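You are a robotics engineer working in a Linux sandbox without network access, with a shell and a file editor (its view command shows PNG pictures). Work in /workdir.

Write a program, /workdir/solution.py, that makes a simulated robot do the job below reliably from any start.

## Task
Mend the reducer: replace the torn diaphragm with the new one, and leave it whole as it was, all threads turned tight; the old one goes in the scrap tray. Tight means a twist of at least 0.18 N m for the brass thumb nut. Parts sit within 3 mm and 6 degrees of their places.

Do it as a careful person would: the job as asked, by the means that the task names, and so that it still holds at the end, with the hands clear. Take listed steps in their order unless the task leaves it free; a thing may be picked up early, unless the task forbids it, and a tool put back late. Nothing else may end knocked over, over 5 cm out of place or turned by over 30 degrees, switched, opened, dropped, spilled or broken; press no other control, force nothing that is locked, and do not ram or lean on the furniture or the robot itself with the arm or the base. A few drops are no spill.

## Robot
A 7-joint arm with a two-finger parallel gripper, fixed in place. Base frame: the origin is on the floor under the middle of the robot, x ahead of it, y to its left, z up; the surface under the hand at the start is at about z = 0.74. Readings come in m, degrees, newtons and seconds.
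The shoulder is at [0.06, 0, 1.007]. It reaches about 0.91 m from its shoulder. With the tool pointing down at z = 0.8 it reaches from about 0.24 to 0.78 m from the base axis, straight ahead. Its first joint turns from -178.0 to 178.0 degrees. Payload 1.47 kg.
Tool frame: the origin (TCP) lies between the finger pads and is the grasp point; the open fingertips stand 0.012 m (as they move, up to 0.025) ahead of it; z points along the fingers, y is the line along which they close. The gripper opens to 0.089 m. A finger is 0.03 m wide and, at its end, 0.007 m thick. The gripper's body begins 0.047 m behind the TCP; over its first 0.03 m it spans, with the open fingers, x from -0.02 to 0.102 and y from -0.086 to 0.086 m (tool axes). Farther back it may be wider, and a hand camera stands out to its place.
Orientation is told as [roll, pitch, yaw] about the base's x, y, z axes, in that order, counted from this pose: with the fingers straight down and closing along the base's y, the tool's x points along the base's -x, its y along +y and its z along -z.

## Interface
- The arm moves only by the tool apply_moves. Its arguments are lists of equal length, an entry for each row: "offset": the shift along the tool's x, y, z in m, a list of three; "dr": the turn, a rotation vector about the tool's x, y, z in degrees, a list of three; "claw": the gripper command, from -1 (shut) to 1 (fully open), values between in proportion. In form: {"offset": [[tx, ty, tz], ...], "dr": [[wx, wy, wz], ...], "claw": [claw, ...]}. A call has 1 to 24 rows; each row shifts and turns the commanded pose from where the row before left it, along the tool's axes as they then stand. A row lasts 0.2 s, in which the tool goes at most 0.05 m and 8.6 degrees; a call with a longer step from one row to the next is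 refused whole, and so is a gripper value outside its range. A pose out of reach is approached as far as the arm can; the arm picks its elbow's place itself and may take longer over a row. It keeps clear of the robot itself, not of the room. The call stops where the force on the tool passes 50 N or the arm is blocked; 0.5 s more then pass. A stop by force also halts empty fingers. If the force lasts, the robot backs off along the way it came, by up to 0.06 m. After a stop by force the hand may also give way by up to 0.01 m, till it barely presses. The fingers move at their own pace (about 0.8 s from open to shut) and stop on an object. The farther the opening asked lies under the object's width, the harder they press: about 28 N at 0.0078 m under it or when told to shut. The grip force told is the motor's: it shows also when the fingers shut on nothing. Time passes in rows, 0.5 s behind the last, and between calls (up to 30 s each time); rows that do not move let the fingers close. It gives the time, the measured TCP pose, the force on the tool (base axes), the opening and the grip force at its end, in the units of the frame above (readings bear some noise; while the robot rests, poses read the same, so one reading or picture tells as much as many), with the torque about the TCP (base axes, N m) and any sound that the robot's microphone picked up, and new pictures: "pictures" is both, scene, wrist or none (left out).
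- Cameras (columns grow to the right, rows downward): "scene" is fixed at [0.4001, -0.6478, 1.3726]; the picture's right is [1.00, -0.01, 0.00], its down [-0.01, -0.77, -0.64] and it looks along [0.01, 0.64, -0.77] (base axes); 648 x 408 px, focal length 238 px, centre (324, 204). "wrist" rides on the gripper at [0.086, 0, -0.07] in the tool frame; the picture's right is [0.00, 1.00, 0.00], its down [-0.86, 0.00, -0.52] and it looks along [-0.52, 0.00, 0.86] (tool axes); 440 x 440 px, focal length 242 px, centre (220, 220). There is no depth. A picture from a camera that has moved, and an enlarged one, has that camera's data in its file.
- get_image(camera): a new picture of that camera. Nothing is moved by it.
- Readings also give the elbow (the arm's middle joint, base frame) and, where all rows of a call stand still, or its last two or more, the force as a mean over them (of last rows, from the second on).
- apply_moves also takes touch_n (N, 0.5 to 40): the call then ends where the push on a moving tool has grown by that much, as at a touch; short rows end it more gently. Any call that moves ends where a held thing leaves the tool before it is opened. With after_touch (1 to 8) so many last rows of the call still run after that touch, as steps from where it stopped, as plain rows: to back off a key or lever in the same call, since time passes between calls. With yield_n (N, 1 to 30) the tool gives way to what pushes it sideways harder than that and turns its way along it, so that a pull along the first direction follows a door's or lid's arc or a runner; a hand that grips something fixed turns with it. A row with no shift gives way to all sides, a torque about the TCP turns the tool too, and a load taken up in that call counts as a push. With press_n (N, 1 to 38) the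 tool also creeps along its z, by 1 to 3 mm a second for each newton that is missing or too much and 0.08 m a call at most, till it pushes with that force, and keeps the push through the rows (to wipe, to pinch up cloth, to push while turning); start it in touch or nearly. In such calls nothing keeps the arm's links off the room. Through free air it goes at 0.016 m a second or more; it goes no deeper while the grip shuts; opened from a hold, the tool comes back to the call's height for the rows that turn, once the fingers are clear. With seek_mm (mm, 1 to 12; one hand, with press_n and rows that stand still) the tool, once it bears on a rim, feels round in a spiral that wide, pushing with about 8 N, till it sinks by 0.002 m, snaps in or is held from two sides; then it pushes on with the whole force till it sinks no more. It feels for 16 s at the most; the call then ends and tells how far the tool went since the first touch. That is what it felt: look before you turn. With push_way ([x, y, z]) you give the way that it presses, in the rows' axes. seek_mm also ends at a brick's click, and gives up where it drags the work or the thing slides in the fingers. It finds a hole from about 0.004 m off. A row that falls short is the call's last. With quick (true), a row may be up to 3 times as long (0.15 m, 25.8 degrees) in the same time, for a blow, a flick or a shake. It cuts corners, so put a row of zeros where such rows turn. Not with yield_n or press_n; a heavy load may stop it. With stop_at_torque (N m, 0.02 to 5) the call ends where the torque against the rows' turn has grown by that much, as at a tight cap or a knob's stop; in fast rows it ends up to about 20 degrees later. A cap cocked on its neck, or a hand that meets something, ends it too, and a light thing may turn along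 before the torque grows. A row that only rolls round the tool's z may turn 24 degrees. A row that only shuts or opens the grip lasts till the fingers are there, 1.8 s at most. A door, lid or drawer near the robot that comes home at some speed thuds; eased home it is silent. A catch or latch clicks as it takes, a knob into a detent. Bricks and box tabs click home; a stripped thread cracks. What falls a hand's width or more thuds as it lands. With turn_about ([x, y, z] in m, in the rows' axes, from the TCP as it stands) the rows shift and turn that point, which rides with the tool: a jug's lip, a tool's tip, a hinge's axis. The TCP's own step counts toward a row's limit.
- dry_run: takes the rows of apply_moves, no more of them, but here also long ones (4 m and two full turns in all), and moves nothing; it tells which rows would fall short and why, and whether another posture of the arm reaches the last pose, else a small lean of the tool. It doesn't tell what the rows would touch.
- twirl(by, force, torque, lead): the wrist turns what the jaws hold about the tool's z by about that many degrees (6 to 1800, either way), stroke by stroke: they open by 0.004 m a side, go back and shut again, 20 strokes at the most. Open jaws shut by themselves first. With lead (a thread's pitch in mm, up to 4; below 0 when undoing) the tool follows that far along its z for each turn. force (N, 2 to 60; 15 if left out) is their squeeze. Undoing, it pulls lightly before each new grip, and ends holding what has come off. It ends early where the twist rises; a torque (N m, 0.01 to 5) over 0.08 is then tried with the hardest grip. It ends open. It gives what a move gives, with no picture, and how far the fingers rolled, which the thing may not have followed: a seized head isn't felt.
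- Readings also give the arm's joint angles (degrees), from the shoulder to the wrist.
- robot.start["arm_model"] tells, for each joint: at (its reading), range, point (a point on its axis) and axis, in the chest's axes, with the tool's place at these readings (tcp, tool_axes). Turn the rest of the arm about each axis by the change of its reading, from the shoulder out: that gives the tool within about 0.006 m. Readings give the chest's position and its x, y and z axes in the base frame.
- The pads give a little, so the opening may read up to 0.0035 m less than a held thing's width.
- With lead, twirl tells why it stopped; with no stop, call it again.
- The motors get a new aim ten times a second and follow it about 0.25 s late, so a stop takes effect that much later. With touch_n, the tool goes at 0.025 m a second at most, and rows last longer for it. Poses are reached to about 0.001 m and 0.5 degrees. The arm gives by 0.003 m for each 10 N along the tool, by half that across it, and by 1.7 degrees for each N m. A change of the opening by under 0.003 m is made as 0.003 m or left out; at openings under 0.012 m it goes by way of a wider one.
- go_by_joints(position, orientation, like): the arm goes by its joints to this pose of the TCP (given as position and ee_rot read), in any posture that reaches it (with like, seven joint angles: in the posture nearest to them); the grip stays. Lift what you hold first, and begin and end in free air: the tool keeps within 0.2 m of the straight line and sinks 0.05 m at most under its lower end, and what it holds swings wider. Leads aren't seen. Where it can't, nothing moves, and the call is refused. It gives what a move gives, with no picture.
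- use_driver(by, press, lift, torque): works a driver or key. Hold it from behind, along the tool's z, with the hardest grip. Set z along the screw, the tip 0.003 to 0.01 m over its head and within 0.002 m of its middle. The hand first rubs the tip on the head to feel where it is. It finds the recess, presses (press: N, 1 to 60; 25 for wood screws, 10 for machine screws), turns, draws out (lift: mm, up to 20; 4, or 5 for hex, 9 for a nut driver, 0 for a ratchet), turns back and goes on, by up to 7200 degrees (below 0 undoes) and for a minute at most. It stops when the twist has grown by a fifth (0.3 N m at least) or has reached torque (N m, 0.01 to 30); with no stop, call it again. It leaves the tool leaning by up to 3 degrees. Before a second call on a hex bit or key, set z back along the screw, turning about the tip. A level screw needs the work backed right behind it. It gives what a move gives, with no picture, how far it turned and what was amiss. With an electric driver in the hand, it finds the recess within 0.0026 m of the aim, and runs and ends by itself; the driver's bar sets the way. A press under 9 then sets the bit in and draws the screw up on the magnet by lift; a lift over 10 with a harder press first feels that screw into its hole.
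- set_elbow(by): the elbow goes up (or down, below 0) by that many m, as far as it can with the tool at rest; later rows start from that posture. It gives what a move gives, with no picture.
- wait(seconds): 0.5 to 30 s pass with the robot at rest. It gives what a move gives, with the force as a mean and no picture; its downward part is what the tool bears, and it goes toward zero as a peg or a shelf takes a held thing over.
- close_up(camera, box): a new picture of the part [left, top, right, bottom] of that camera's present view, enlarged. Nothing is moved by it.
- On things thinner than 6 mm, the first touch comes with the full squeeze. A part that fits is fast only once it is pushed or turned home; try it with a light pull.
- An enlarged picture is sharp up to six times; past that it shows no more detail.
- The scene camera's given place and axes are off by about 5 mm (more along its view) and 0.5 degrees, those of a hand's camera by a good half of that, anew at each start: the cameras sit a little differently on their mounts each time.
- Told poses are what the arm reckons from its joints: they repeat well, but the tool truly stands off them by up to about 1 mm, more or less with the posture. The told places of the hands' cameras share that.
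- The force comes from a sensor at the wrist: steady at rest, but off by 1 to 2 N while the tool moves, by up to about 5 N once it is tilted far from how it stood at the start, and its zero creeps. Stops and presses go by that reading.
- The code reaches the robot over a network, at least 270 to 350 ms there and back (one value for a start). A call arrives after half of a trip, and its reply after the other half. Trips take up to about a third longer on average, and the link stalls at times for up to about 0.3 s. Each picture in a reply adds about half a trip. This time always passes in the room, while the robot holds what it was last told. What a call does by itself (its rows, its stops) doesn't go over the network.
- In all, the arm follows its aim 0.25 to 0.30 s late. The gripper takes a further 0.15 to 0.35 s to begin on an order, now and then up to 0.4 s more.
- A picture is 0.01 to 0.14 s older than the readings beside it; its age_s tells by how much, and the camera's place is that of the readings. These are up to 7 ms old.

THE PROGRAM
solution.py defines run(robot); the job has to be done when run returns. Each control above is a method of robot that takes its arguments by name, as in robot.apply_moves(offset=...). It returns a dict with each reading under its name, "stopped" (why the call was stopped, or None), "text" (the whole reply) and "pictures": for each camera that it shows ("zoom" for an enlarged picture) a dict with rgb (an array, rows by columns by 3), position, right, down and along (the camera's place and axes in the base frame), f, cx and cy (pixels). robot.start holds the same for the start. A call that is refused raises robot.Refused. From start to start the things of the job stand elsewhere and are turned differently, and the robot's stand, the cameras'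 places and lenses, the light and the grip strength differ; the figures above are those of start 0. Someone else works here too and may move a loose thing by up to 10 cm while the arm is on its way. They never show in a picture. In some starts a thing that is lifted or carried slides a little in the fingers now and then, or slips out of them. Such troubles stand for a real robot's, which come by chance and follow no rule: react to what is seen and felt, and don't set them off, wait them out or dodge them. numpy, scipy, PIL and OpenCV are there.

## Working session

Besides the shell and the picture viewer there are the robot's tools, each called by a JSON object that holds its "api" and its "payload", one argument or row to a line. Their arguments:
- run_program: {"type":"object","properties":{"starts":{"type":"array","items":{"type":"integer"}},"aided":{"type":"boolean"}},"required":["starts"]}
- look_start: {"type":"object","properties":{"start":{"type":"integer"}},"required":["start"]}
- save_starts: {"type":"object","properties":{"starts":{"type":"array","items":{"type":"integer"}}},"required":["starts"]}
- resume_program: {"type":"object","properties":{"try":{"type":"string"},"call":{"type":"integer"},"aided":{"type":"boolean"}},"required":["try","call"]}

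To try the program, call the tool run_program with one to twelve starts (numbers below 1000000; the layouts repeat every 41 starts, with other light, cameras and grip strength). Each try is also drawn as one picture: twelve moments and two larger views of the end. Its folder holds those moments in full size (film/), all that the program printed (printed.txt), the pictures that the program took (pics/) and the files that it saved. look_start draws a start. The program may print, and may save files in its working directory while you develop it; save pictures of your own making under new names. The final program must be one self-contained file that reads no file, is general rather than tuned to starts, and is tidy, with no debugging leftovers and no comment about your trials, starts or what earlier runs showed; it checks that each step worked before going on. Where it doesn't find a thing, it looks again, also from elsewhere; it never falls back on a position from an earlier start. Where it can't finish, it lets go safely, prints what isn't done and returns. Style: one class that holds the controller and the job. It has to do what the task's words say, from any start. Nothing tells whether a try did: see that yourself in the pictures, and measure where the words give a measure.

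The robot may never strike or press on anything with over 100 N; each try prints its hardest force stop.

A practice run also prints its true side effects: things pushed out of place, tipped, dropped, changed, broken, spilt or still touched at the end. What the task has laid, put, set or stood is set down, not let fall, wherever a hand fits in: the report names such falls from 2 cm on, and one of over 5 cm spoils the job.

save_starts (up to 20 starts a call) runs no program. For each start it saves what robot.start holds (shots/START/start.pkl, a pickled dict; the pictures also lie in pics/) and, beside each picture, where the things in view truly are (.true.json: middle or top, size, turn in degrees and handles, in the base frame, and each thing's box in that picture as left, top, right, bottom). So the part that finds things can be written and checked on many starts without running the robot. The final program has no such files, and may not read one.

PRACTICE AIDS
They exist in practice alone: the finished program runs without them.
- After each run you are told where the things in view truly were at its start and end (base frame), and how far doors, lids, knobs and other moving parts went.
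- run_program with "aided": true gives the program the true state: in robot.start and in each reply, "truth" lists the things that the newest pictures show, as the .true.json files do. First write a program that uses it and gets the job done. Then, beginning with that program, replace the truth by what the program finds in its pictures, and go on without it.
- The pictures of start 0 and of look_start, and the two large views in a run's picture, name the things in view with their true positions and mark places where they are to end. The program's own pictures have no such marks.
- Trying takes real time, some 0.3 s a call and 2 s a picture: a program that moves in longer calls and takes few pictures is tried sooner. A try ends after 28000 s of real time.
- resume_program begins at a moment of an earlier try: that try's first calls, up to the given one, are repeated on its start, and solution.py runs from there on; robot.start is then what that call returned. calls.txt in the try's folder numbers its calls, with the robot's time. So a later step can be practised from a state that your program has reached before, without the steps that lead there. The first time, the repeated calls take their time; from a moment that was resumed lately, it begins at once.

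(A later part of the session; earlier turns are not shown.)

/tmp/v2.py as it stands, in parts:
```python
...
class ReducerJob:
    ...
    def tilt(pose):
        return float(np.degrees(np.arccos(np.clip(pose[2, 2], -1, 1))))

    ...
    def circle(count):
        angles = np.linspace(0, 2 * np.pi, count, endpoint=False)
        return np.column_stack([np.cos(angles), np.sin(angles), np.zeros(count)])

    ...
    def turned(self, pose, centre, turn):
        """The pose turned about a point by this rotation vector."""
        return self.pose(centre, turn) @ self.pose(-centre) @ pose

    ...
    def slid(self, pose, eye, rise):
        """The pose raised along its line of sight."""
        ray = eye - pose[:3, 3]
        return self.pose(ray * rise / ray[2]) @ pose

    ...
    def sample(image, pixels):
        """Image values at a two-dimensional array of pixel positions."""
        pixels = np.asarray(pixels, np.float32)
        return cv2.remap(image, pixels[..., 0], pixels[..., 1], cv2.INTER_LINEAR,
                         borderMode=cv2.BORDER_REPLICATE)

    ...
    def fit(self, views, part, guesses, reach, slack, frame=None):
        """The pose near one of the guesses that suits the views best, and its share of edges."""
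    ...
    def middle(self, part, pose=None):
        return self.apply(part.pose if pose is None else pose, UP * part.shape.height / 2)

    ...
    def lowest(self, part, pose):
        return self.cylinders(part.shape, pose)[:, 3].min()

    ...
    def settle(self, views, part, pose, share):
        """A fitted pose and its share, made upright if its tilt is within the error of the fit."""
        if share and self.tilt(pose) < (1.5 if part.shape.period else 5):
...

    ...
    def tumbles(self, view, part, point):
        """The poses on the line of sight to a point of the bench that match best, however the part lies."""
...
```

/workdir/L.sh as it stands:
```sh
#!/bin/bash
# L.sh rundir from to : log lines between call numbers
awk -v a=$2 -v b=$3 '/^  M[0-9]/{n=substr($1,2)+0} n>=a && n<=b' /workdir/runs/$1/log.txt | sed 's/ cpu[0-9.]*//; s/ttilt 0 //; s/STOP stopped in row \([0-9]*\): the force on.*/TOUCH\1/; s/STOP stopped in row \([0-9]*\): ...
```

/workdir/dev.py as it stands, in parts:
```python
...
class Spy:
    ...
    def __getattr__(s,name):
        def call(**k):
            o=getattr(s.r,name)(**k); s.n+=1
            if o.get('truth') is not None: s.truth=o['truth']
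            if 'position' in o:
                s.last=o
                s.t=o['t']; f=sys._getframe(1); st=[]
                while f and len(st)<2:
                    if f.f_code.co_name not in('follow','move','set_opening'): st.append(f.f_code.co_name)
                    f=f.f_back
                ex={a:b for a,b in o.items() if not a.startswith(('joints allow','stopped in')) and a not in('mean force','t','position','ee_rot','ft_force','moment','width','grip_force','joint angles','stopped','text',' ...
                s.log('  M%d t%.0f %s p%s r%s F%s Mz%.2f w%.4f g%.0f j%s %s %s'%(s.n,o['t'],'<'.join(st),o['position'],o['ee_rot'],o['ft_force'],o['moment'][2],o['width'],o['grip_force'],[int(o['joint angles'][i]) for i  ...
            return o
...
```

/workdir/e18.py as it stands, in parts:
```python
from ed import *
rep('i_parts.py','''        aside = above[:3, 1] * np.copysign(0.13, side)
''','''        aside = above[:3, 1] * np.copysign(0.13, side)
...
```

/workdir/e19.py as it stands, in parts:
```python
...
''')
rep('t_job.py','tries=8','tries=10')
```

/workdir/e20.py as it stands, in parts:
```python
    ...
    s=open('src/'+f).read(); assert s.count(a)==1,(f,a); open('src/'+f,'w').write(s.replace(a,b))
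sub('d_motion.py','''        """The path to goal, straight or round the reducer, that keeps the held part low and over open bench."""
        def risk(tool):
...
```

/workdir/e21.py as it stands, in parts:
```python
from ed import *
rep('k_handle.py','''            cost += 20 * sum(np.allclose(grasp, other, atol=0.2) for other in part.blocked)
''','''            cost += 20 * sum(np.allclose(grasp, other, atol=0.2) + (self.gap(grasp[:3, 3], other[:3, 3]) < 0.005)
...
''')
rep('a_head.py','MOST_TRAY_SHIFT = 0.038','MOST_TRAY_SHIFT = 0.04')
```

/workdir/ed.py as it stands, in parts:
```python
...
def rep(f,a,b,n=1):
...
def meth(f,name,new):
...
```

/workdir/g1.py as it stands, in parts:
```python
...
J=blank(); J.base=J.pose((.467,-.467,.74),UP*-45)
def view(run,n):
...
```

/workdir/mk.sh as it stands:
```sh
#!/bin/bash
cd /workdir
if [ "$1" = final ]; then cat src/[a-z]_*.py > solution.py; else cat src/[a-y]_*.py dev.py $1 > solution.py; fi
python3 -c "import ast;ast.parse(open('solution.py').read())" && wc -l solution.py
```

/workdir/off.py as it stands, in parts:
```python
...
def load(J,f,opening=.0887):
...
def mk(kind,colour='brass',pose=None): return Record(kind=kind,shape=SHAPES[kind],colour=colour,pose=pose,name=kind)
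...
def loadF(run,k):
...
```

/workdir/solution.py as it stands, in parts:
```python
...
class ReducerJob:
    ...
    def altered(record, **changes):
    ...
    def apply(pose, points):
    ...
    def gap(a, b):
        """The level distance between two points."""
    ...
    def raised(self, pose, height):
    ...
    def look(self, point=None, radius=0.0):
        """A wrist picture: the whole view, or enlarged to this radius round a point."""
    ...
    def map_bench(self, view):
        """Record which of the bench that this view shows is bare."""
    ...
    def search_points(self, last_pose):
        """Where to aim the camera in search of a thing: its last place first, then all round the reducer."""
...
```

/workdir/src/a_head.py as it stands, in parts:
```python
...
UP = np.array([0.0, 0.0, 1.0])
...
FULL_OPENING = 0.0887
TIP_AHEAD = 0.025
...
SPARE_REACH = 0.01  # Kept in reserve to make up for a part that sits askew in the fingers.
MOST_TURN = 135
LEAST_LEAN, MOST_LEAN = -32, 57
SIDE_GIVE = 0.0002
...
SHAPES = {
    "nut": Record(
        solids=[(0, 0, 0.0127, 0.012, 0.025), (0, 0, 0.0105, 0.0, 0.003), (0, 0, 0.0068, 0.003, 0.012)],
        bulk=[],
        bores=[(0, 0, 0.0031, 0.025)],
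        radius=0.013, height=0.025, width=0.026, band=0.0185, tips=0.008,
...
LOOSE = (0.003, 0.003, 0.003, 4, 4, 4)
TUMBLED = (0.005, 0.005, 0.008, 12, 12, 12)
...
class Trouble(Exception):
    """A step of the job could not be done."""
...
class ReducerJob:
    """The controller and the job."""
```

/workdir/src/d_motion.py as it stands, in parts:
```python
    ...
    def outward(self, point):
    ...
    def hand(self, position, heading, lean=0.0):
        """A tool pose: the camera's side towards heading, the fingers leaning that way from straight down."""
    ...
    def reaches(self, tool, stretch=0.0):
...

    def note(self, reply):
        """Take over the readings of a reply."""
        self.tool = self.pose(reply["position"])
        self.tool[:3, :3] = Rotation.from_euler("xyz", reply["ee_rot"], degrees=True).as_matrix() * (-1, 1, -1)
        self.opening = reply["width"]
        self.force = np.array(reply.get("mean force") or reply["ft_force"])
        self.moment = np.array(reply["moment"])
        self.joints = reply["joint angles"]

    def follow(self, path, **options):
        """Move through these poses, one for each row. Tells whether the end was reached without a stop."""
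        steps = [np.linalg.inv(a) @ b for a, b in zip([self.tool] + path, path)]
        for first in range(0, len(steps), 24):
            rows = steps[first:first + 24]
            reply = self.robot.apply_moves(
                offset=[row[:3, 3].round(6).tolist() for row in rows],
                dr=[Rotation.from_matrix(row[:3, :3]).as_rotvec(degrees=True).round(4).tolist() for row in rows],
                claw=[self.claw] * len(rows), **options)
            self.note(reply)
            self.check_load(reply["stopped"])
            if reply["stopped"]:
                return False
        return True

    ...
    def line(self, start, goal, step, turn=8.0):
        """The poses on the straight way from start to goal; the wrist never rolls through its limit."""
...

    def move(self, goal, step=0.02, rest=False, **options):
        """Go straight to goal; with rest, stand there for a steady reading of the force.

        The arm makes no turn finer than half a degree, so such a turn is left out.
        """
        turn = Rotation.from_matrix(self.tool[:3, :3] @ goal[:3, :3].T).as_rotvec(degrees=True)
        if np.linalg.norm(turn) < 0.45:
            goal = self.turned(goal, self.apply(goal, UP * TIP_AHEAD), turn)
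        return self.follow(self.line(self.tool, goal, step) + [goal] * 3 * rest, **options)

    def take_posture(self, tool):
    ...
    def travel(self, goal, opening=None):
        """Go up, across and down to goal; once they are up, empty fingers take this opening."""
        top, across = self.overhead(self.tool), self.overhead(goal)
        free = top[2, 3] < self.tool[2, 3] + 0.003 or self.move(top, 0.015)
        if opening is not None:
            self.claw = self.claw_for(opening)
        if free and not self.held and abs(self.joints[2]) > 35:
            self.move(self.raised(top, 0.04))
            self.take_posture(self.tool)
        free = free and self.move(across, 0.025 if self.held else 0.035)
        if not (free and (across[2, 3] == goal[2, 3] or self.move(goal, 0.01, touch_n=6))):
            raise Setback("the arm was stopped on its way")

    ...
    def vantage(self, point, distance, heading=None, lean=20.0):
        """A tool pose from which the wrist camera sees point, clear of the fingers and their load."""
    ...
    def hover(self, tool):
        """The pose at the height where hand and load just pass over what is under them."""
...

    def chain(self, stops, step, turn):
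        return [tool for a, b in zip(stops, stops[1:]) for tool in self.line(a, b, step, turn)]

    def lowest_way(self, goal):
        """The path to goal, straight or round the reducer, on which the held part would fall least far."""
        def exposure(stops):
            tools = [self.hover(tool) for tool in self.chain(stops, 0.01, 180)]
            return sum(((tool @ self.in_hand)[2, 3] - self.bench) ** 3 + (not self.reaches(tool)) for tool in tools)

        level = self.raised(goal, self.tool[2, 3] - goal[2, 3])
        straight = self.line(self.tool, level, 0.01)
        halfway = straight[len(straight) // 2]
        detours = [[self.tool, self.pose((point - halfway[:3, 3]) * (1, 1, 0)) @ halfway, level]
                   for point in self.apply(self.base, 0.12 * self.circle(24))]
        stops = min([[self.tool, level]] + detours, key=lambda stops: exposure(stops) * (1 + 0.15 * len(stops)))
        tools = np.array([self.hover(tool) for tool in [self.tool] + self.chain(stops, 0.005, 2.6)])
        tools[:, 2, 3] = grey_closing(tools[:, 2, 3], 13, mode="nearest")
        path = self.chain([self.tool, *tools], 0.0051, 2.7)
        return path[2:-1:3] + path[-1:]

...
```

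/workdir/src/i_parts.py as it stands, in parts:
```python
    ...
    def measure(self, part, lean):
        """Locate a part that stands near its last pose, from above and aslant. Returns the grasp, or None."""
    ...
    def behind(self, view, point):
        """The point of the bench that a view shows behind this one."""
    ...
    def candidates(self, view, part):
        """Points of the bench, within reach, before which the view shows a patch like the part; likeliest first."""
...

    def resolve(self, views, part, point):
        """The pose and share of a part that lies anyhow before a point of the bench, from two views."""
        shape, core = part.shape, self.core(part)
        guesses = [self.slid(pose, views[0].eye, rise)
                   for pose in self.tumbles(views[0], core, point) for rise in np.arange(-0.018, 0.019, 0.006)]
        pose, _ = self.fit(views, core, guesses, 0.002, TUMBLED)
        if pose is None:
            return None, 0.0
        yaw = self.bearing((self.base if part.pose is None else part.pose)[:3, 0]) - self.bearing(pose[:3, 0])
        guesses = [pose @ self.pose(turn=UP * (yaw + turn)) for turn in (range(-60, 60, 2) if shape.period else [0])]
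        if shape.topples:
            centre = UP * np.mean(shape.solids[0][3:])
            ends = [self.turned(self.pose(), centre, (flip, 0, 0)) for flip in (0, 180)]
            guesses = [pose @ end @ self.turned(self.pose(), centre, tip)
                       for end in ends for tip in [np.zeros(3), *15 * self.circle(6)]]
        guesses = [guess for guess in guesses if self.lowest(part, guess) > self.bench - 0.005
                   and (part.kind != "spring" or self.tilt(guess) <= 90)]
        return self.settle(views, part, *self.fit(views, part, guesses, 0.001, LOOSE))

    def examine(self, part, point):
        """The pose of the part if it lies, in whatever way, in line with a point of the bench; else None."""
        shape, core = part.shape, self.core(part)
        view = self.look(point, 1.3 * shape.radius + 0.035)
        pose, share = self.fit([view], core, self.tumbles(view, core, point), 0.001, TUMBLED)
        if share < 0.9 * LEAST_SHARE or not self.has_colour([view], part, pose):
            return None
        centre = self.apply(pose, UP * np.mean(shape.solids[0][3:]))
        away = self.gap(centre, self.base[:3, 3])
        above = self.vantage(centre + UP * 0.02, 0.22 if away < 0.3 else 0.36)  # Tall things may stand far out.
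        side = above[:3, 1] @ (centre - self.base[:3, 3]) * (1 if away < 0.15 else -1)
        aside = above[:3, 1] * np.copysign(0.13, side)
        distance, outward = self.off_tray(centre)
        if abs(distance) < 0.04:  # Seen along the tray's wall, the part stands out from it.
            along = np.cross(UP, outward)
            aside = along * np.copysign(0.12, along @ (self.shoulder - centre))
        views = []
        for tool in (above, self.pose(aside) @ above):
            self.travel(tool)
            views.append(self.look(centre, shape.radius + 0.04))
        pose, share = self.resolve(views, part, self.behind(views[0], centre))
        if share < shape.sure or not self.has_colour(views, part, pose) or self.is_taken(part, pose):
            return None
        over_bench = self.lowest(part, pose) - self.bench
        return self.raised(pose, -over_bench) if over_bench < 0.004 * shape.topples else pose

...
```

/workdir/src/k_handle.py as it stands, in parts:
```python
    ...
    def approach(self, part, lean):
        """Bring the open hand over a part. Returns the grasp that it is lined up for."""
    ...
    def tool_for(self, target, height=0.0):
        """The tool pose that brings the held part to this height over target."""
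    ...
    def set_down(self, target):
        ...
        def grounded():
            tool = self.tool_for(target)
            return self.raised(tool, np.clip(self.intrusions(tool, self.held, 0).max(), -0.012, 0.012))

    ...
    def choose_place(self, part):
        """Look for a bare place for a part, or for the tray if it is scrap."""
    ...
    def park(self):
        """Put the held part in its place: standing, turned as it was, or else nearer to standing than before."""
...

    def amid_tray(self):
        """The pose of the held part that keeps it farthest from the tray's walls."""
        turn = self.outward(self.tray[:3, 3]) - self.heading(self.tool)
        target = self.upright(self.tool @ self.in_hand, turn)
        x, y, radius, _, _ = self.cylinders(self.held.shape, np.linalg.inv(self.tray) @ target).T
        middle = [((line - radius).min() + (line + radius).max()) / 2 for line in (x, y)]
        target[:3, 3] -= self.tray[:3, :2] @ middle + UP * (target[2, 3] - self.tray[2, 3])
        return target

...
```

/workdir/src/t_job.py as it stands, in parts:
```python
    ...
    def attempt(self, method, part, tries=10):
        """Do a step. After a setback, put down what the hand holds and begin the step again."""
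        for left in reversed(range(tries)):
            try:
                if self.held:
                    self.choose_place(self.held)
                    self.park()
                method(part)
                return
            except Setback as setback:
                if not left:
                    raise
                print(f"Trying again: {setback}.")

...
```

```bash
cd /workdir && cat > g2.py <<'EOF'
from g1 import *
import os,random
def centre_pt(v):
    ray=v.axes.T@np.append((np.array(v.rgb.shape[:2])/2-v.centre)/v.f,1); return v.eye+ray*(.74-v.eye[2])/ray[2],ray/np.linalg.norm(ray)
def data():
    pos,neg=[],[]
    for lg in sorted(glob.glob('runs/0[34]*/log.txt')):
        run=lg.split('/')[1]; last=-5
        for l in open(lg):
            if l.startswith('F') and ' resolve nut' in l:
                k=int(l.split()[0][1:])
                if k==last+1: continue
                last=k
                if not os.path.exists(f'runs/{run}/F{k:03d}.pkl'): continue
                d=pickle.load(open(f'runs/{run}/F{k:03d}.pkl','rb'))
                if not d['truth']: continue
                v=Record(**d['views'][0]); v.rgb=np.zeros((440,440,3)); pt,ray=centre_pt(v)
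                ts=[(np.linalg.norm(np.cross(np.array(t['centre'])-v.eye,ray)),t['centre'],t['tilt']) for t in d['truth'] if t['name']=='brass thumb nut']
                ts.sort(key=lambda e:e[0])
                if ts and ts[0][0]<.012:
                    if abs(ts[0][1][2]-.817)>.003: pos.append((run,k,ts[0][1],ts[0][2]))
                elif not ts or ts[0][0]>.04: neg.append((run,k,None,None))
    return pos,neg
if __name__=='__main__':
    pos,neg=data(); print(len(pos),len(neg)); pickle.dump((pos,neg),open('g2.pkl','wb'))
EOF
python3 g2.py
cat > g3.py <<'EOF'
from g2 import *
import sys
pos,neg=pickle.load(open('g2.pkl','rb')); random.seed(1); neg=random.sample(neg,40); pos=random.sample(pos,min(len(pos),90))
def plain(J,views,part,point):
    shape, core = part.shape, J.core(part)
    guesses = [J.slid(pose, views[0].eye, rise) for pose in J.tumbles(views[0], part, point) for rise in np.arange(-0.018, 0.019, 0.006)]
    centre = UP * np.mean(shape.solids[0][3:])
    ends = [J.turned(J.pose(), centre, (flip, 0, 0)) for flip in (0, 180)]
    pose,sh=J.fit(views,part,guesses,0.002,TUMBLED)
    if pose is None: return None,0
    guesses = [pose @ end @ J.turned(J.pose(), centre, tip) for end in ends for tip in [np.zeros(3), *15 * J.circle(6)]]
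    guesses=[g for g in guesses if J.lowest(part,g)>.735]
    return J.settle(views, part, *J.fit(views, part, guesses, 0.001, LOOSE))
part=mk('nut')
def both(vs,c,tl,tag):
    pt,_=centre_pt(vs[0]); out=[]
    for f in (ReducerJob.resolve,plain):
        p,sh=f(J,vs,part,pt); e=-1 if c is None or p is None else np.linalg.norm(J.middle(part,p)-c)*1000
        out.append((round(sh,2),round(float(e),1),-1 if p is None else round(J.tilt(p))))
    ok=[o[0]>.62 for o in out]
    if (c is None and any(ok)) or (c is not None and (not all(ok) or max(o[1] for o in out)>3.5)): print(tag,tl,out,flush=True)
h=int(sys.argv[1])
if h==0:
  for a,b in((636,638),(659,661),(795,797),(819,822)): both([view('043_start65617',n) for n in(a,b)],None,0,a)
for run,k,c,tl in (pos+neg)[h::2]:
    F=loadF(run,k); J.base=F.base; both(F.views,c,tl,(run,k))
EOF
export OMP_NUM_THREADS=1; time (python3 g3.py 0 > /tmp/a0 & python3 g3.py 1 > /tmp/a1; wait); cat /tmp/a0 /tmp/a1
```

```text
211 457
636 0 [(0.37, -1.0, 169), (0.83, -1.0, 0)]
659 0 [(0.33, -1.0, 168), (0.85, -1.0, 0)]
795 0 [(0.38, -1.0, 167), (0.88, -1.0, 0)]
819 0 [(0.83, -1.0, 0), (0.86, -1.0, 0)]
('040_start7', 83) 90 [(0.86, 0.6, 91), (0.51, 10.1, 148)]
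('038_start25', 66) 180 [(0.83, 0.5, 180), (0.58, 2.1, 170)]
('041_start1', 74) 90 [(0.49, 4.1, 25), (0.77, 1.0, 89)]
('041_start20', 40) 180 [(0.89, 1.7, 180), (0.61, 2.7, 169)]
('037_start5', 60) 90 [(0.56, 3.7, 174), (0.0, -1.0, -1)]
('041_start1', 96) 90 [(0.56, 2.0, 10), (0.78, 0.8, 91)]
('040_start7', 63) 90 [(0.52, 2.4, 24), (0.87, 1.7, 89)]
('038_start32', 96) 90 [(0.5, 1.5, 161), (0.82, 1.8, 91)]
('037_start12', 40) 180 [(0.46, 2.2, 15), (0.64, 1.8, 163)]
('042_start14', 43) 180 [(0.92, 3.6, 179), (0.87, 3.4, 179)]
real	8m38.301s
user	16m23.713s
sys	0m8.663s
```

```bash
cd /workdir && cat > e22.py <<'EOF'
from ed import *
rep('a_head.py','MOST_TURN = 135\n','STRAIGHT_ELBOW = 23\nMOST_TURN = 135\n')
rep('d_motion.py','''    def note(self, reply):''','''    def reachable(self, tool):
        """The pose, leaned outward about the fingertips if the arm would have to stretch too far for it."""
        tips = self.apply(tool, UP * TIP_AHEAD)
        axis = self.pose(turn=UP * self.outward(tips))[:3, 1]
        leaned = (self.turned(tool, tips, -axis * more) for more in range(30))
        return next((pose for pose in leaned if self.reaches(pose, SPARE_REACH)), tool)

    def note(self, reply):''')
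rep('d_motion.py','''            if reply["stopped"]:
''','''            if reply["stopped"] or "out of reach" in reply["text"]:
''')
rep('d_motion.py','Tells whether the end was reached without a stop.','Tells whether the end was reached.')
rep('d_motion.py','''        return self.follow(self.line(self.tool, goal, step) + [goal] * 3 * rest, **options)
''','''        path = self.chain([self.tool, *map(self.reachable, self.line(self.tool, goal, step))], step, 8.0)
        return self.follow(path + path[-1:] * 3 * rest, **options)
''')
ch='''    def chain(self, stops, step, turn):
        return [tool for a, b in zip(stops, stops[1:]) for tool in self.line(a, b, step, turn)]

'''
rep('d_motion.py',ch,''); rep('d_motion.py','    def move(self',ch+'    def move(self')
rep('d_motion.py','''        if free and not self.held and abs(self.joints[2]) > 35:
''','''        if not self.held and (free and abs(self.joints[2]) > 35 or self.joints[3] < STRAIGHT_ELBOW):
''')
rep('d_motion.py','''        tools = np.array([self.hover(tool) for tool in [self.tool] + self.chain(stops, 0.005, 2.6)])''','''        tools = np.array([self.hover(self.reachable(tool)) for tool in [self.tool] + self.chain(stops, 0.005, 2.6)])''')
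rep('k_handle.py','''            tool = self.tool_for(target)
            return self.raised(tool, np.clip''','''            tool = self.reachable(self.tool_for(target))
            return self.raised(tool, np.clip''')
rep('k_handle.py','''    def amid_tray(self):''','''    def put_aside(self):
        """Park what the hand holds. Only if that fails is it lifted for a look at other places."""
        try:
            self.park()
        except Setback:
            if not self.held:
                raise
            self.choose_place(self.held)
            self.park()

    def amid_tray(self):''')
rep('t_job.py','''                    self.choose_place(self.held)
                    self.park()
''','''                    self.put_aside()
''')
rep('t_job.py','''                self.choose_place(self.held)
                self.park()
''','''                self.put_aside()
''')
rep('i_parts.py','''    def resolve(self, views, part, point):
        """The pose and share of a part that lies anyhow before a point of the bench, from two views."""
        shape, core = part.shape, self.core(part)
''','''    def resolve(self, views, part, core, point):
        """The pose and share of a part that lies anyhow before a point of the bench; core is fitted first."""
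        shape = part.shape
''')
rep('i_parts.py','''        pose, share = self.resolve(views, part, self.behind(views[0], centre))
''','''        cores = [core] + [part] * (core.shape.blot != shape.blot)  # Glare takes the colour out of brass.
        pose, share = max((self.resolve(views, part, core, self.behind(views[0], centre)) for core in cores),
                          key=lambda entry: entry[1])
''')
rep('i_parts.py','def examine(self, part, point):','def examine(self, part, point, slant):')
rep('i_parts.py','''0.22 if away < 0.3 else 0.36)  # Tall things may stand far out.''','''0.22 if away < 0.3 else 0.36, lean=slant)''')
meth('i_parts.py','locate','''
    def search(self, part):
        """Look all round for a part, and again from other angles, till it is found."""
        kinds = [part.kind] + ["seat"] * (part.kind == "seat with spring")
        for slant, aim in product((20, 8, 32), self.search_points(part.pose)):
            lookout = self.vantage(aim, 0.33, lean=slant)
            self.travel(lookout, FULL_OPENING)
            view = self.look()
            self.map_bench(view)
            for point, kind in product(self.candidates(view, part)[:6], kinds):
                if self.gap(self.tool[:3, 3], lookout[:3, 3]) > 0.01:
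                    self.travel(lookout)
                with suppress(Setback):
                    pose = self.examine(self.altered(part, kind=kind, shape=SHAPES[kind]), point, slant)
                    if pose is not None:
                        part.kind, part.shape, part.pose, part.astray = kind, SHAPES[kind], pose, False
                        return
        raise Trouble(f"the {part.name} was not found")

    def locate(self, part, lean=0.0):
        """Find a part wherever it is. Returns the pose to grip it in, with the open hand over it."""
        stands = part.pose is not None and not part.astray and self.tilt(part.pose) < 8
        if stands and (grasp := self.measure(part, lean)) is not None:
            return grasp
        self.search(part)
        return self.approach(part, lean)
''')
EOF
python3 e22.py; sed -i 's/for i in (2,4,6)\]/for i in (2,3,4,6)]/' dev.py
cat > pq.py <<'EOF'


def run(robot):
    s=ReducerJob.__new__(ReducerJob); s.robot=robot; s.held=None; s.note(robot.start); s.claw=1.0
    s.shoulder=np.array([0.06,0,1.007]); s.bench=.74; s.camera_in_tool=s.pose((.086,0,-.07))
    for i in range(3):
        try:
            s.travel(s.vantage(np.array([.754,-.096,.744]),.36)); print('ok',s.joints,s.tool[:3,3]); break
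        except Setback as e: print(e,s.joints,s.tool[:3,3])
    for lean in (-1,-3):
        t=s.hand(np.array([.7599,-.107,.81]),s.outward((.76,-.107,0)),lean)
        s.travel(t); print('low',s.joints,s.tool[:3,3],s.lean(s.tool))
        s.travel(s.vantage(np.array([.754,-.096,.744]),.36)); print('ok',s.joints,s.tool[:3,3])
EOF
./mk.sh final; awk 'length>120' solution.py; cat src/[a-y]_*.py pq.py > solution.py
```

```text
1735 solution.py
```

{"api": "resume_program", "payload": {
  "try": "043_start20501",
  "call": 371
}}

```text
start 20501: the program ran to its end; ended at 946 s after 11 calls; force stops 0; side effects: none; picture: runs/045_start20501/film.png
truly, at the start (base frame, m): diaphragm middle [0.741, 0.273, 0.751], turned -88.0 degrees; reducer cover middle [0.723, 0.1, 0.827], turned -90.0 degrees; brass thumb nut middle [0.77, 0.1, 0.817], turned -90.0 degrees; brass thumb nut middle [0.68, 0.152, 0.817], turned -90.0 degrees; brass thumb nut middle [0.68, 0.048, 0.817], turned -90.0 degrees; torn diaphragm middle [0.723, 0.1, 0.809], turned -90.0 degrees
truly, at the end (base frame, m): diaphragm middle [0.741, 0.273, 0.751], turned -88.0 degrees; spring seat middle [0.451, 0.173, 0.747], turned -75.0 degrees; reducer spring middle [0.451, 0.174, 0.764], turned -75.0 degrees; reducer cover middle [0.527, 0.054, 0.767], turned -90.0 degrees; brass thumb nut middle [0.525, 0.18, 0.752], turned 99.0 degrees; brass thumb nut middle [0.581, -0.055, 0.752], turned 121.0 degrees; brass thumb nut middle [0.57, 0.245, 0.752], turned 160.0 degrees; torn diaphragm middle [0.772, -0.112, 0.755], turned -108.0 degrees; scrap top [0.754, -0.096, 0.744], turned -72.0 degrees; scrap tray middle [0.754, -0.096, 0.757], turned -72.0 degrees; carton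 leaflet middle [0.845, -0.327, 0.873], turned 0.0 degrees; reducer leaflet middle [1.045, 0.02, 0.873], turned -76.0 degrees
ok [-8.9, 21.8, 1.2, 88.5, -0.4, 49.5, 0.1] [ 0.716  -0.0906  1.0083]
low [-9.0, 64.8, 0.5, 42.1, -0.3, 74.5, 0.3] [ 0.7596 -0.1075  0.81  ] -1.4
ok [-8.7, 21.7, 0.8, 88.9, -0.2, 49.1, -0.1] [ 0.7156 -0.0912  1.007 ]
low [-8.7, 65.2, 0.1, 41.6, -0.2, 74.9, 0.3] [ 0.7589 -0.1065  0.8083] -1.7000000000000002
ok [-8.4, 21.9, 0.5, 88.4, -0.1, 49.5, -0.4] [ 0.7159 -0.0913  1.0076]
```

```bash
cd /workdir && grep -h EXTRA runs/0[234]*/log.txt | sed -E 's/^ *M[0-9]+ t[0-9]+ ([a-z_<]+) .*EXTRA/\1/; s/[0-9.]+//g' | cut -c1-110 | sort | uniq -c | sort -rn | head -30; echo; grep -h " STOP " runs/0[234]*/log.txt | sed -E 's/^ *M[0-9]+ t[0-9]+ ([a-z_<]+) .*STOP/\1/; s/EXTRA.*//; s/[0-9.]+//g' | cut -c1-70 | sort | uniq -c | sort -rn | head -40; echo; grep -h ^SETBACK runs/0[234]*/log.txt | sed -E 's/ call.*//; s/(far|left|right) thumb //' | sort | uniq -c | sort -rn
```

```text
     70 travel<approach {'stops so far': ', the hardest at  N'}
     64 swing<turn_nut {'stops so far': ', the hardest at  N'}
     51 travel<measure {'stops so far': ', the hardest at  N'}
     42 travel<examine {'hardest press of base, trunk or arm so far': ' N', 'stops so far': }
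     42 swing<wind {'stops so far': ', the hardest at  N'}
     35 release<wind {'stops so far': ', the hardest at  N'}
     25 lower<insert {'stops so far': ', the hardest at  N'}
     24 travel<examine {'stops so far': ', the hardest at  N'}
     22 travel<locate {'hardest press of base, trunk or arm so far': ' N', 'stops so far': }
     21 grip<run_down {'stops so far': ', the hardest at  N'}
     17 travel<choose_place {'stops so far': ', the hardest at  N'}
     17 pick<take {'stops so far': ', the hardest at  N'}
     16 set_down<park {'stops so far': ', the hardest at  N'}
     15 wind<unscrew {'stops so far': ', the hardest at  N'}
     15 travel<locate {'stops so far': ', the hardest at  N'}
     15 travel<choose_place {'hardest press of base, trunk or arm so far': ' N', 'stops so far': }
     15 grip<unscrew {'stops so far': ', the hardest at  N'}
     14 reach_down<pick {'stops so far': ', the hardest at  N'}
     14 grip<pick {'stops so far': ', the hardest at  N'}
     14 carry<set_down {'stops so far': ', the hardest at  N'}
     12 travel<straddle {'stops so far': ', the hardest at  N'}
     11 lower<start_thread {'stops so far': ', the hardest at  N'}
     10 wind<run_down {'stops so far': ', the hardest at  N'}
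     10 comes_off<start_thread {'stops so far': ', the hardest at  N'}
      9 insert<refit {'stops so far': ', the hardest at  N'}
      9 comes_off<unscrew {'stops so far': ', the hardest at  N'}
      8 travel<find_tray {'out of reach, approached as far as the arm can': 'row  (row : the arm is stretched; short b
      8 release<set_down {'stops so far': ', the hardest at  N'}
      8 carry<start_thread {'stops so far': ', the hardest at  N'}
      7 take_posture<travel {'hardest press of base, trunk or arm so far': ' N', 'stops so far': }

    597 set_down<park stopped in row : the force on the tool changed by as muc
    111 swing<turn_nut stopped in row : the torque grew by the amount asked; t
     61 reach_down<pick stopped in row : the force on the tool changed by as m
     13 lose_load<lose_load stopped in row : the force on the tool changed by 
     12 carry<carry stopped in row : the held thing left the tool; the command
      8 travel<approach stopped in row : the force on the tool changed by as m
      8 carry<set_down stopped in row : the held thing left the tool; the comm
      6 carry<insert stopped in row : the held thing left the tool; the comman
      4 carry<carry stopped in row : the force on the tool changed by as much 
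      3 carry<start_thread stopped in row : the held thing left the tool; the 
      3 carry<set_down stopped in row : the force on the tool changed by as mu
      2 travel<choose_place stopped in row : the held thing left the tool; the
      2 lower<insert stopped in row : the held thing left the tool; the comman
      1 swing<turn_nut stopped in row : the force on the tool passed its limit
      1 set_down<park stopped in row : the arm was blocked (hand on something 
      1 carry<carry stopped in row : the force on the tool passed its limit at
      1   M t run<<module> p[, , ] r[, -, ] F[, -, -] Mz w g j[-, , ] STOP the
      1   M t run<<module> p[, , ] r[, -, ] F[, -, -] Mz w g j[, -, ] STOP the
      1   M t run<<module> p[, , ] r[, -, -] F[, -, ] Mz w g j[, -, ] STOP the

    117 SETBACK the nut slipped out of the fingers
     58 SETBACK the nut was not found
     39 SETBACK something is in the way of the nut
     30 SETBACK the spring seat slipped out of the fingers
     18 SETBACK the nut lay against the scrap tray
     18 SETBACK the cover slipped out of the fingers
     17 SETBACK the arm was stopped on its way
     16 SETBACK the nut is out of reach
     16 SETBACK the nut has swung in the fingers
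     16 SETBACK the new diaphragm slipped out of the fingers
     13 SETBACK the fingers missed the nut
      7 SETBACK the torn diaphragm slipped out of the fingers
      6 SETBACK the spring was not found
      6 SETBACK the spring seat was not found
      6 SETBACK the fingers missed the spring seat
      6 SETBACK something is in the way of the spring
      5 SETBACK the fingers missed the cover
      3 SETBACK something is in the way of the spring seat
      2 SETBACK there is no room to put the cover down
      2 SETBACK the spring seat does not stay where it is put
      2 SETBACK the cover was not found
      1 SETBACK the nut does not stay where it is put
      1 SETBACK something is in the way under the torn diaphragm
      1 SETBACK something is in the way under the nut
      1 SETBACK something is in the way of the new diaphragm
      1 SETBACK GIVEUP the nut was not found
```

```bash
cd /workdir && grep -E "passed its limit|was blocked" runs/0[234]*/log.txt | sed 's/runs.//; s/.log.txt//; s/STOP.*EXTRA//' | cut -c1-260; echo; grep -E "(carry|travel)<[a-z_]* .*force on the tool changed" runs/0[34]*/log.txt | sed 's/runs.//; s/.log.txt//; s/STOP.*//' | cut -c1-170; echo; grep -c "has swung" runs/0[234]*/log.txt | grep -v ":0"; grep -h "Trying" runs/03[56]*/printed.txt runs/043*/printed.txt | grep -v "not found" | sort | uniq -c
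```

```text
024_start24:  M650 t1401 carry<carry p[0.577, -0.1575, 0.8322] r[-4.8, 34.8, 166.0] F[-0.5, -2.2, 0.6] Mz0.16 w0.0224 g6 j[39, 31, -38]  {'stops so far': '1, the hardest at 58 N'}
025_start26:  M237 t541 set_down<park p[0.2767, -0.3714, 0.7836] r[-1.1, 71.0, 87.0] F[0.7, 3.2, -1.9] Mz-0.10 w0.0208 g28 j[-27, 62, 33]  {'the wrist leant on something, up to 38 N': '', 'hardest press of base, trunk or arm so far': '37 N', 'stops so far': 1}
032_start43:  M116 t250 swing<turn_nut p[0.6304, 0.051, 0.8381] r[0.0, 0.1, 52.0] F[-1.4, -0.5, 1.0] Mz0.02 w0.0252 g28 j[-20, 12, 125]  {'stops so far': '1, the hardest at 50 N'}

033_start57:  M315 t725 carry<set_down p[0.2774, -0.7051, 0.8056] r[0.0, 5.9, 108.2] F[0.3, 0.1, 0.2] Mz0.00 w0.0095 g28 j[-18, 18, -7] 
033_start59:  M316 t753 carry<set_down p[0.6976, -0.0657, 0.8043] r[0.0, -0.1, 175.1] F[0.0, 0.1, 0.4] Mz0.00 w0.0095 g28 j[16, -14, 6] 
033_start60:  M312 t737 carry<set_down p[0.6932, -0.0474, 0.8046] r[-0.1, 0.3, 176.9] F[-0.6, 0.0, 1.0] Mz-0.03 w0.0095 g28 j[0, 0, -1] 
040_start7:  M307 t810 carry<carry p[0.7204, 0.1996, 0.8562] r[0.3, 0.5, -163.3] F[1.9, -1.9, 2.0] Mz-0.01 w0.0248 g28 j[-9, 7, -3] 
041_start9:  M153 t340 travel<approach p[0.5729, -0.0145, 0.8146] r[0.0, -26.6, -121.8] F[-1.4, -1.4, 1.0] Mz0.04 w0.0347 g0 j[10, -27, -36] 
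041_start9:  M252 t581 travel<approach p[0.5585, -0.0102, 0.814] r[-0.2, -26.8, -121.5] F[-0.5, -0.6, -0.2] Mz0.00 w0.0347 g0 j[-13, -15, -43] 
042_start7:  M244 t590 carry<carry p[0.5278, 0.0435, 0.7709] r[0.1, -32.1, -81.7] F[-0.7, -0.7, 0.9] Mz0.05 w0.0257 g28 j[39, -61, -36] 

runs/031_start42/log.txt:8
runs/031_start65/log.txt:8
      4 Trying again: something is in the way of the far thumb nut.
      1 Trying again: the arm was stopped on its way.
      1 Trying again: the cover slipped out of the fingers.
      2 Trying again: the far thumb nut slipped out of the fingers.
      2 Trying again: the fingers missed the far thumb nut.
      3 Trying again: the left thumb nut slipped out of the fingers.
      3 Trying again: the new diaphragm slipped out of the fingers.
      1 Trying again: the right thumb nut has swung in the fingers.
      2 Trying again: the right thumb nut slipped out of the fingers.
      2 Trying again: the spring seat slipped out of the fingers.
```

```bash
cd /workdir && ./L.sh 032_start43 108 122 140 | sed 's/EXTRA.*//'; grep -n "def unscrew" -A22 runs/032_start43/solution.py | tail -18; ./L.sh 042_start7 238 252 140
```

```text
M108 t236 travel<approach p[.6297,.0507,.8702] r[.2,.2,170.0] F[.1,-.4,.4] Mz-.02 w.0351 g0 j[0,0,15]  
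M109 t238 travel<straddle p[.6303,.0507,.8917] r[.2,.2,170.0] F[-.2,-.2,.2] Mz-.02 w.0351 g0 j[0,0,15]  
M110 t239 travel<straddle p[.6299,.0516,.8915] r[-.2,.1,-174.5] F[-.3,-.3,.0] Mz-.02 w.0351 g0 j[3,-1,0]  
M111 t241 travel<straddle p[.6296,.0503,.8634] r[-.2,.0,-175.1] F[-.2,-.4,.0] Mz-.01 w.0351 g0 j[2,-1,0]  
M112 t242 straddle<unscrew p[.6294,.0504,.8635] r[.3,.1,-175.1] F[-.3,-.2,.1] Mz-.01 w.0323 g0 j[2,-1,1]  
M113 t245 reach_down<straddle p[.6307,.0515,.8385] r[.3,.1,-175.1] F[-.5,-.3,.0] Mz-.02 w.0323 g0 j[2,-1,1]  
M114 t247 swing<wind p[.6303,.051,.8385] r[.1,.1,50.0] F[-.4,-.2,.1] Mz-.02 w.0323 g0 j[-20,12,126]  
M115 t249 grip<unscrew p[.6304,.051,.8386] r[.1,.1,50.1] F[.7,-.3,.2] Mz-.05 w.0252 g28 j[-20,12,126]  
M116 t250 swing<turn_nut p[.6304,.051,.8381] r[.0,.1,52.0] F[-1.4,-.5,1.0] Mz.02 w.0252 g28 j[-20,12,125] TOUCH3
M117 t254 swing<turn_nut p[.63,.0505,.8389] r[-.2,-.3,-77.7] F[.4,-3.1,-3.5] Mz-.03 w.0252 g29 j[19,-12,-89]  
M118 t256 release<wind p[.6299,.0506,.8388] r[-.1,-.3,-77.8] F[-.2,-.4,-.3] Mz-.03 w.0321 g0 j[19,-12,-89]  
M119 t259 swing<wind p[.6302,.051,.8407] r[.0,.0,49.9] F[-.2,-.5,-.3] Mz-.02 w.0321 g0 j[-21,12,126]  
M120 t260 wind<unscrew p[.6302,.0511,.8387] r[.0,.0,50.0] F[-.1,-.7,.0] Mz-.02 w.0321 g0 j[-20,12,126]  
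M121 t262 grip<unscrew p[.6302,.051,.8388] r[.0,.0,50.0] F[.0,-.5,-.1] Mz-.02 w.0256 g28 j[-21,12,126]  
M122 t266 swing<turn_nut p[.6303,.0508,.839] r[.0,.0,-39.9] F[.3,-.2,-4.5] Mz.02 w.0256 g28 j[25,-16,-124]  
1414-        loosening = 40
1415-        while rise < 0.012:
1416-            self.wind(nut, min(rise, 0.007), -half, lean)
1417-            rest = self.force
1418-            self.grip(nut)
1419-            if loosening:
1420-                self.turn_nut(loosening, pace=4)
1421-            self.turn_nut(2 * half - loosening, 0.002, rest=True)
1422-            rise, loosening = rise + PITCH * half / 180, 0
1423-            if self.comes_off(rest):
1424-                return
1425-        self.release()
1426-        raise Trouble(f"the {nut.name} does not come off")
1427-
1428-    def start_thread(self, nut):
1429-        """Set the held nut on its stud and turn it till a light pull shows that the thread has caught."""
1430-        _, half = self.stroke_room(nut)
1431-        stud = self.raised(nut.home, STUD_HEIGHT - NUT_HEIGHT)
M238 t571 travel<approach p[.4769,.1597,.9363] r[.4,20.1,-175.8] F[-1.1,.1,.6] Mz-.01 w.0356 g0 j[62,32,-4]  
M239 t574 take_posture<travel p[.4766,.1596,.9366] r[.4,20.0,-175.9] F[-.8,-.1,.6] Mz.01 w.0356 g0 j[-11,-17,31]  
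M240 t578 travel<approach p[.5283,.0449,.8964] r[.1,-32.1,-81.6] F[-.8,.1,.3] Mz.06 w.0356 g0 j[-21,-33,-61]  
M241 t582 travel<approach p[.5278,.0439,.8122] r[.0,-32.1,-81.7] F[-.6,-.1,.4] Mz.05 w.0356 g0 j[-23,-33,-56]  
M242 t585 reach_down<pick p[.528,.0436,.7709] r[.1,-32.1,-81.7] F[-.7,-.1,.6] Mz.07 w.0356 g0 j[-23,-33,-53]  
M243 t587 grip<grip p[.528,.0437,.771] r[.1,-32.1,-81.7] F[-.4,.0,.6] Mz.04 w.0257 g28 j[-23,-33,-53]  
M244 t590 carry<carry p[.5278,.0435,.7709] r[.1,-32.1,-81.7] F[-.7,-.7,.9] Mz.05 w.0257 g28 j[39,-61,-36] TOUCH1
SETBACK the arm was stopped on its way call 244
M245 t593 travel<choose_place p[.5276,.0432,.8975] r[.0,-32.1,-81.7] F[-.6,-.3,-.2] Mz.05 w.0257 g28 j[45,-44,-53]  
M246 t596 travel<choose_place p[.3667,.222,.9552] r[-.1,10.4,-144.1] F[-1.2,-.2,-.3] Mz-.01 w.0257 g28 j[46,32,-25]  
M248 t610 carry<carry p[.429,.2697,.7857] r[.0,56.9,-144.2] F[-1.0,-.4,-.2] Mz-.03 w.0257 g28 j[-9,-1,6]  
M249 t611 carry<carry p[.4304,.2678,.7838] r[.0,56.9,-144.2] F[-.9,-.1,.1] Mz-.06 w.0257 g28 j[-10,-1,6]  
F66 check_grip nut sh .85 p[444.1,278.1,753.5] tilt 1.4 ERR [-.1,-1.0,.0] ttilt 1 z[.754,.779] band [-.3,-.1,21.2] d [-.7,-.1,-.1] rot [-.0,
F67 check_grip nut sh .89 p[444.9,278.3,749.3] tilt 2.6 ERR [.9,-1.1,-4.2] ttilt 1 z[.754,.779] band [-3.2,-.1,24.4] d [-2.9,.0,3.3] rot [.0
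F68 check_grip nut sh .82 p[445.1,278.4,746.1] tilt 4.1 ERR [1.5,-1.1,-7.4] ttilt 1 z[.754,.779] band [-5.5,-.1,26.8] d [-5.2,.0,5.6] rot [.
F69 check_grip nut sh .72 p[445.6,278.9,743.0] tilt 4.3 ERR [2.2,-1.1,-10.5] ttilt 1 z[.754,.779] band [-7.7,-.0,29.1] d [-7.4,.1,8.0] rot [
M251 t613 set_down<park p[.4309,.2688,.7766] r[1.2,55.2,-142.5] F[-.4,-.1,.3] Mz.00 w.0257 g28 j[-10,-2,6]  
M252 t616 set_down<park p[.4309,.2693,.7709] r[1.2,55.3,-142.5] F[-.8,-.3,.9] Mz-.03 w.0257 g28 j[-9,-2,6] TOUCH10
```

```bash
cd /workdir && ./mk.sh
```

```text
1810 solution.py
```

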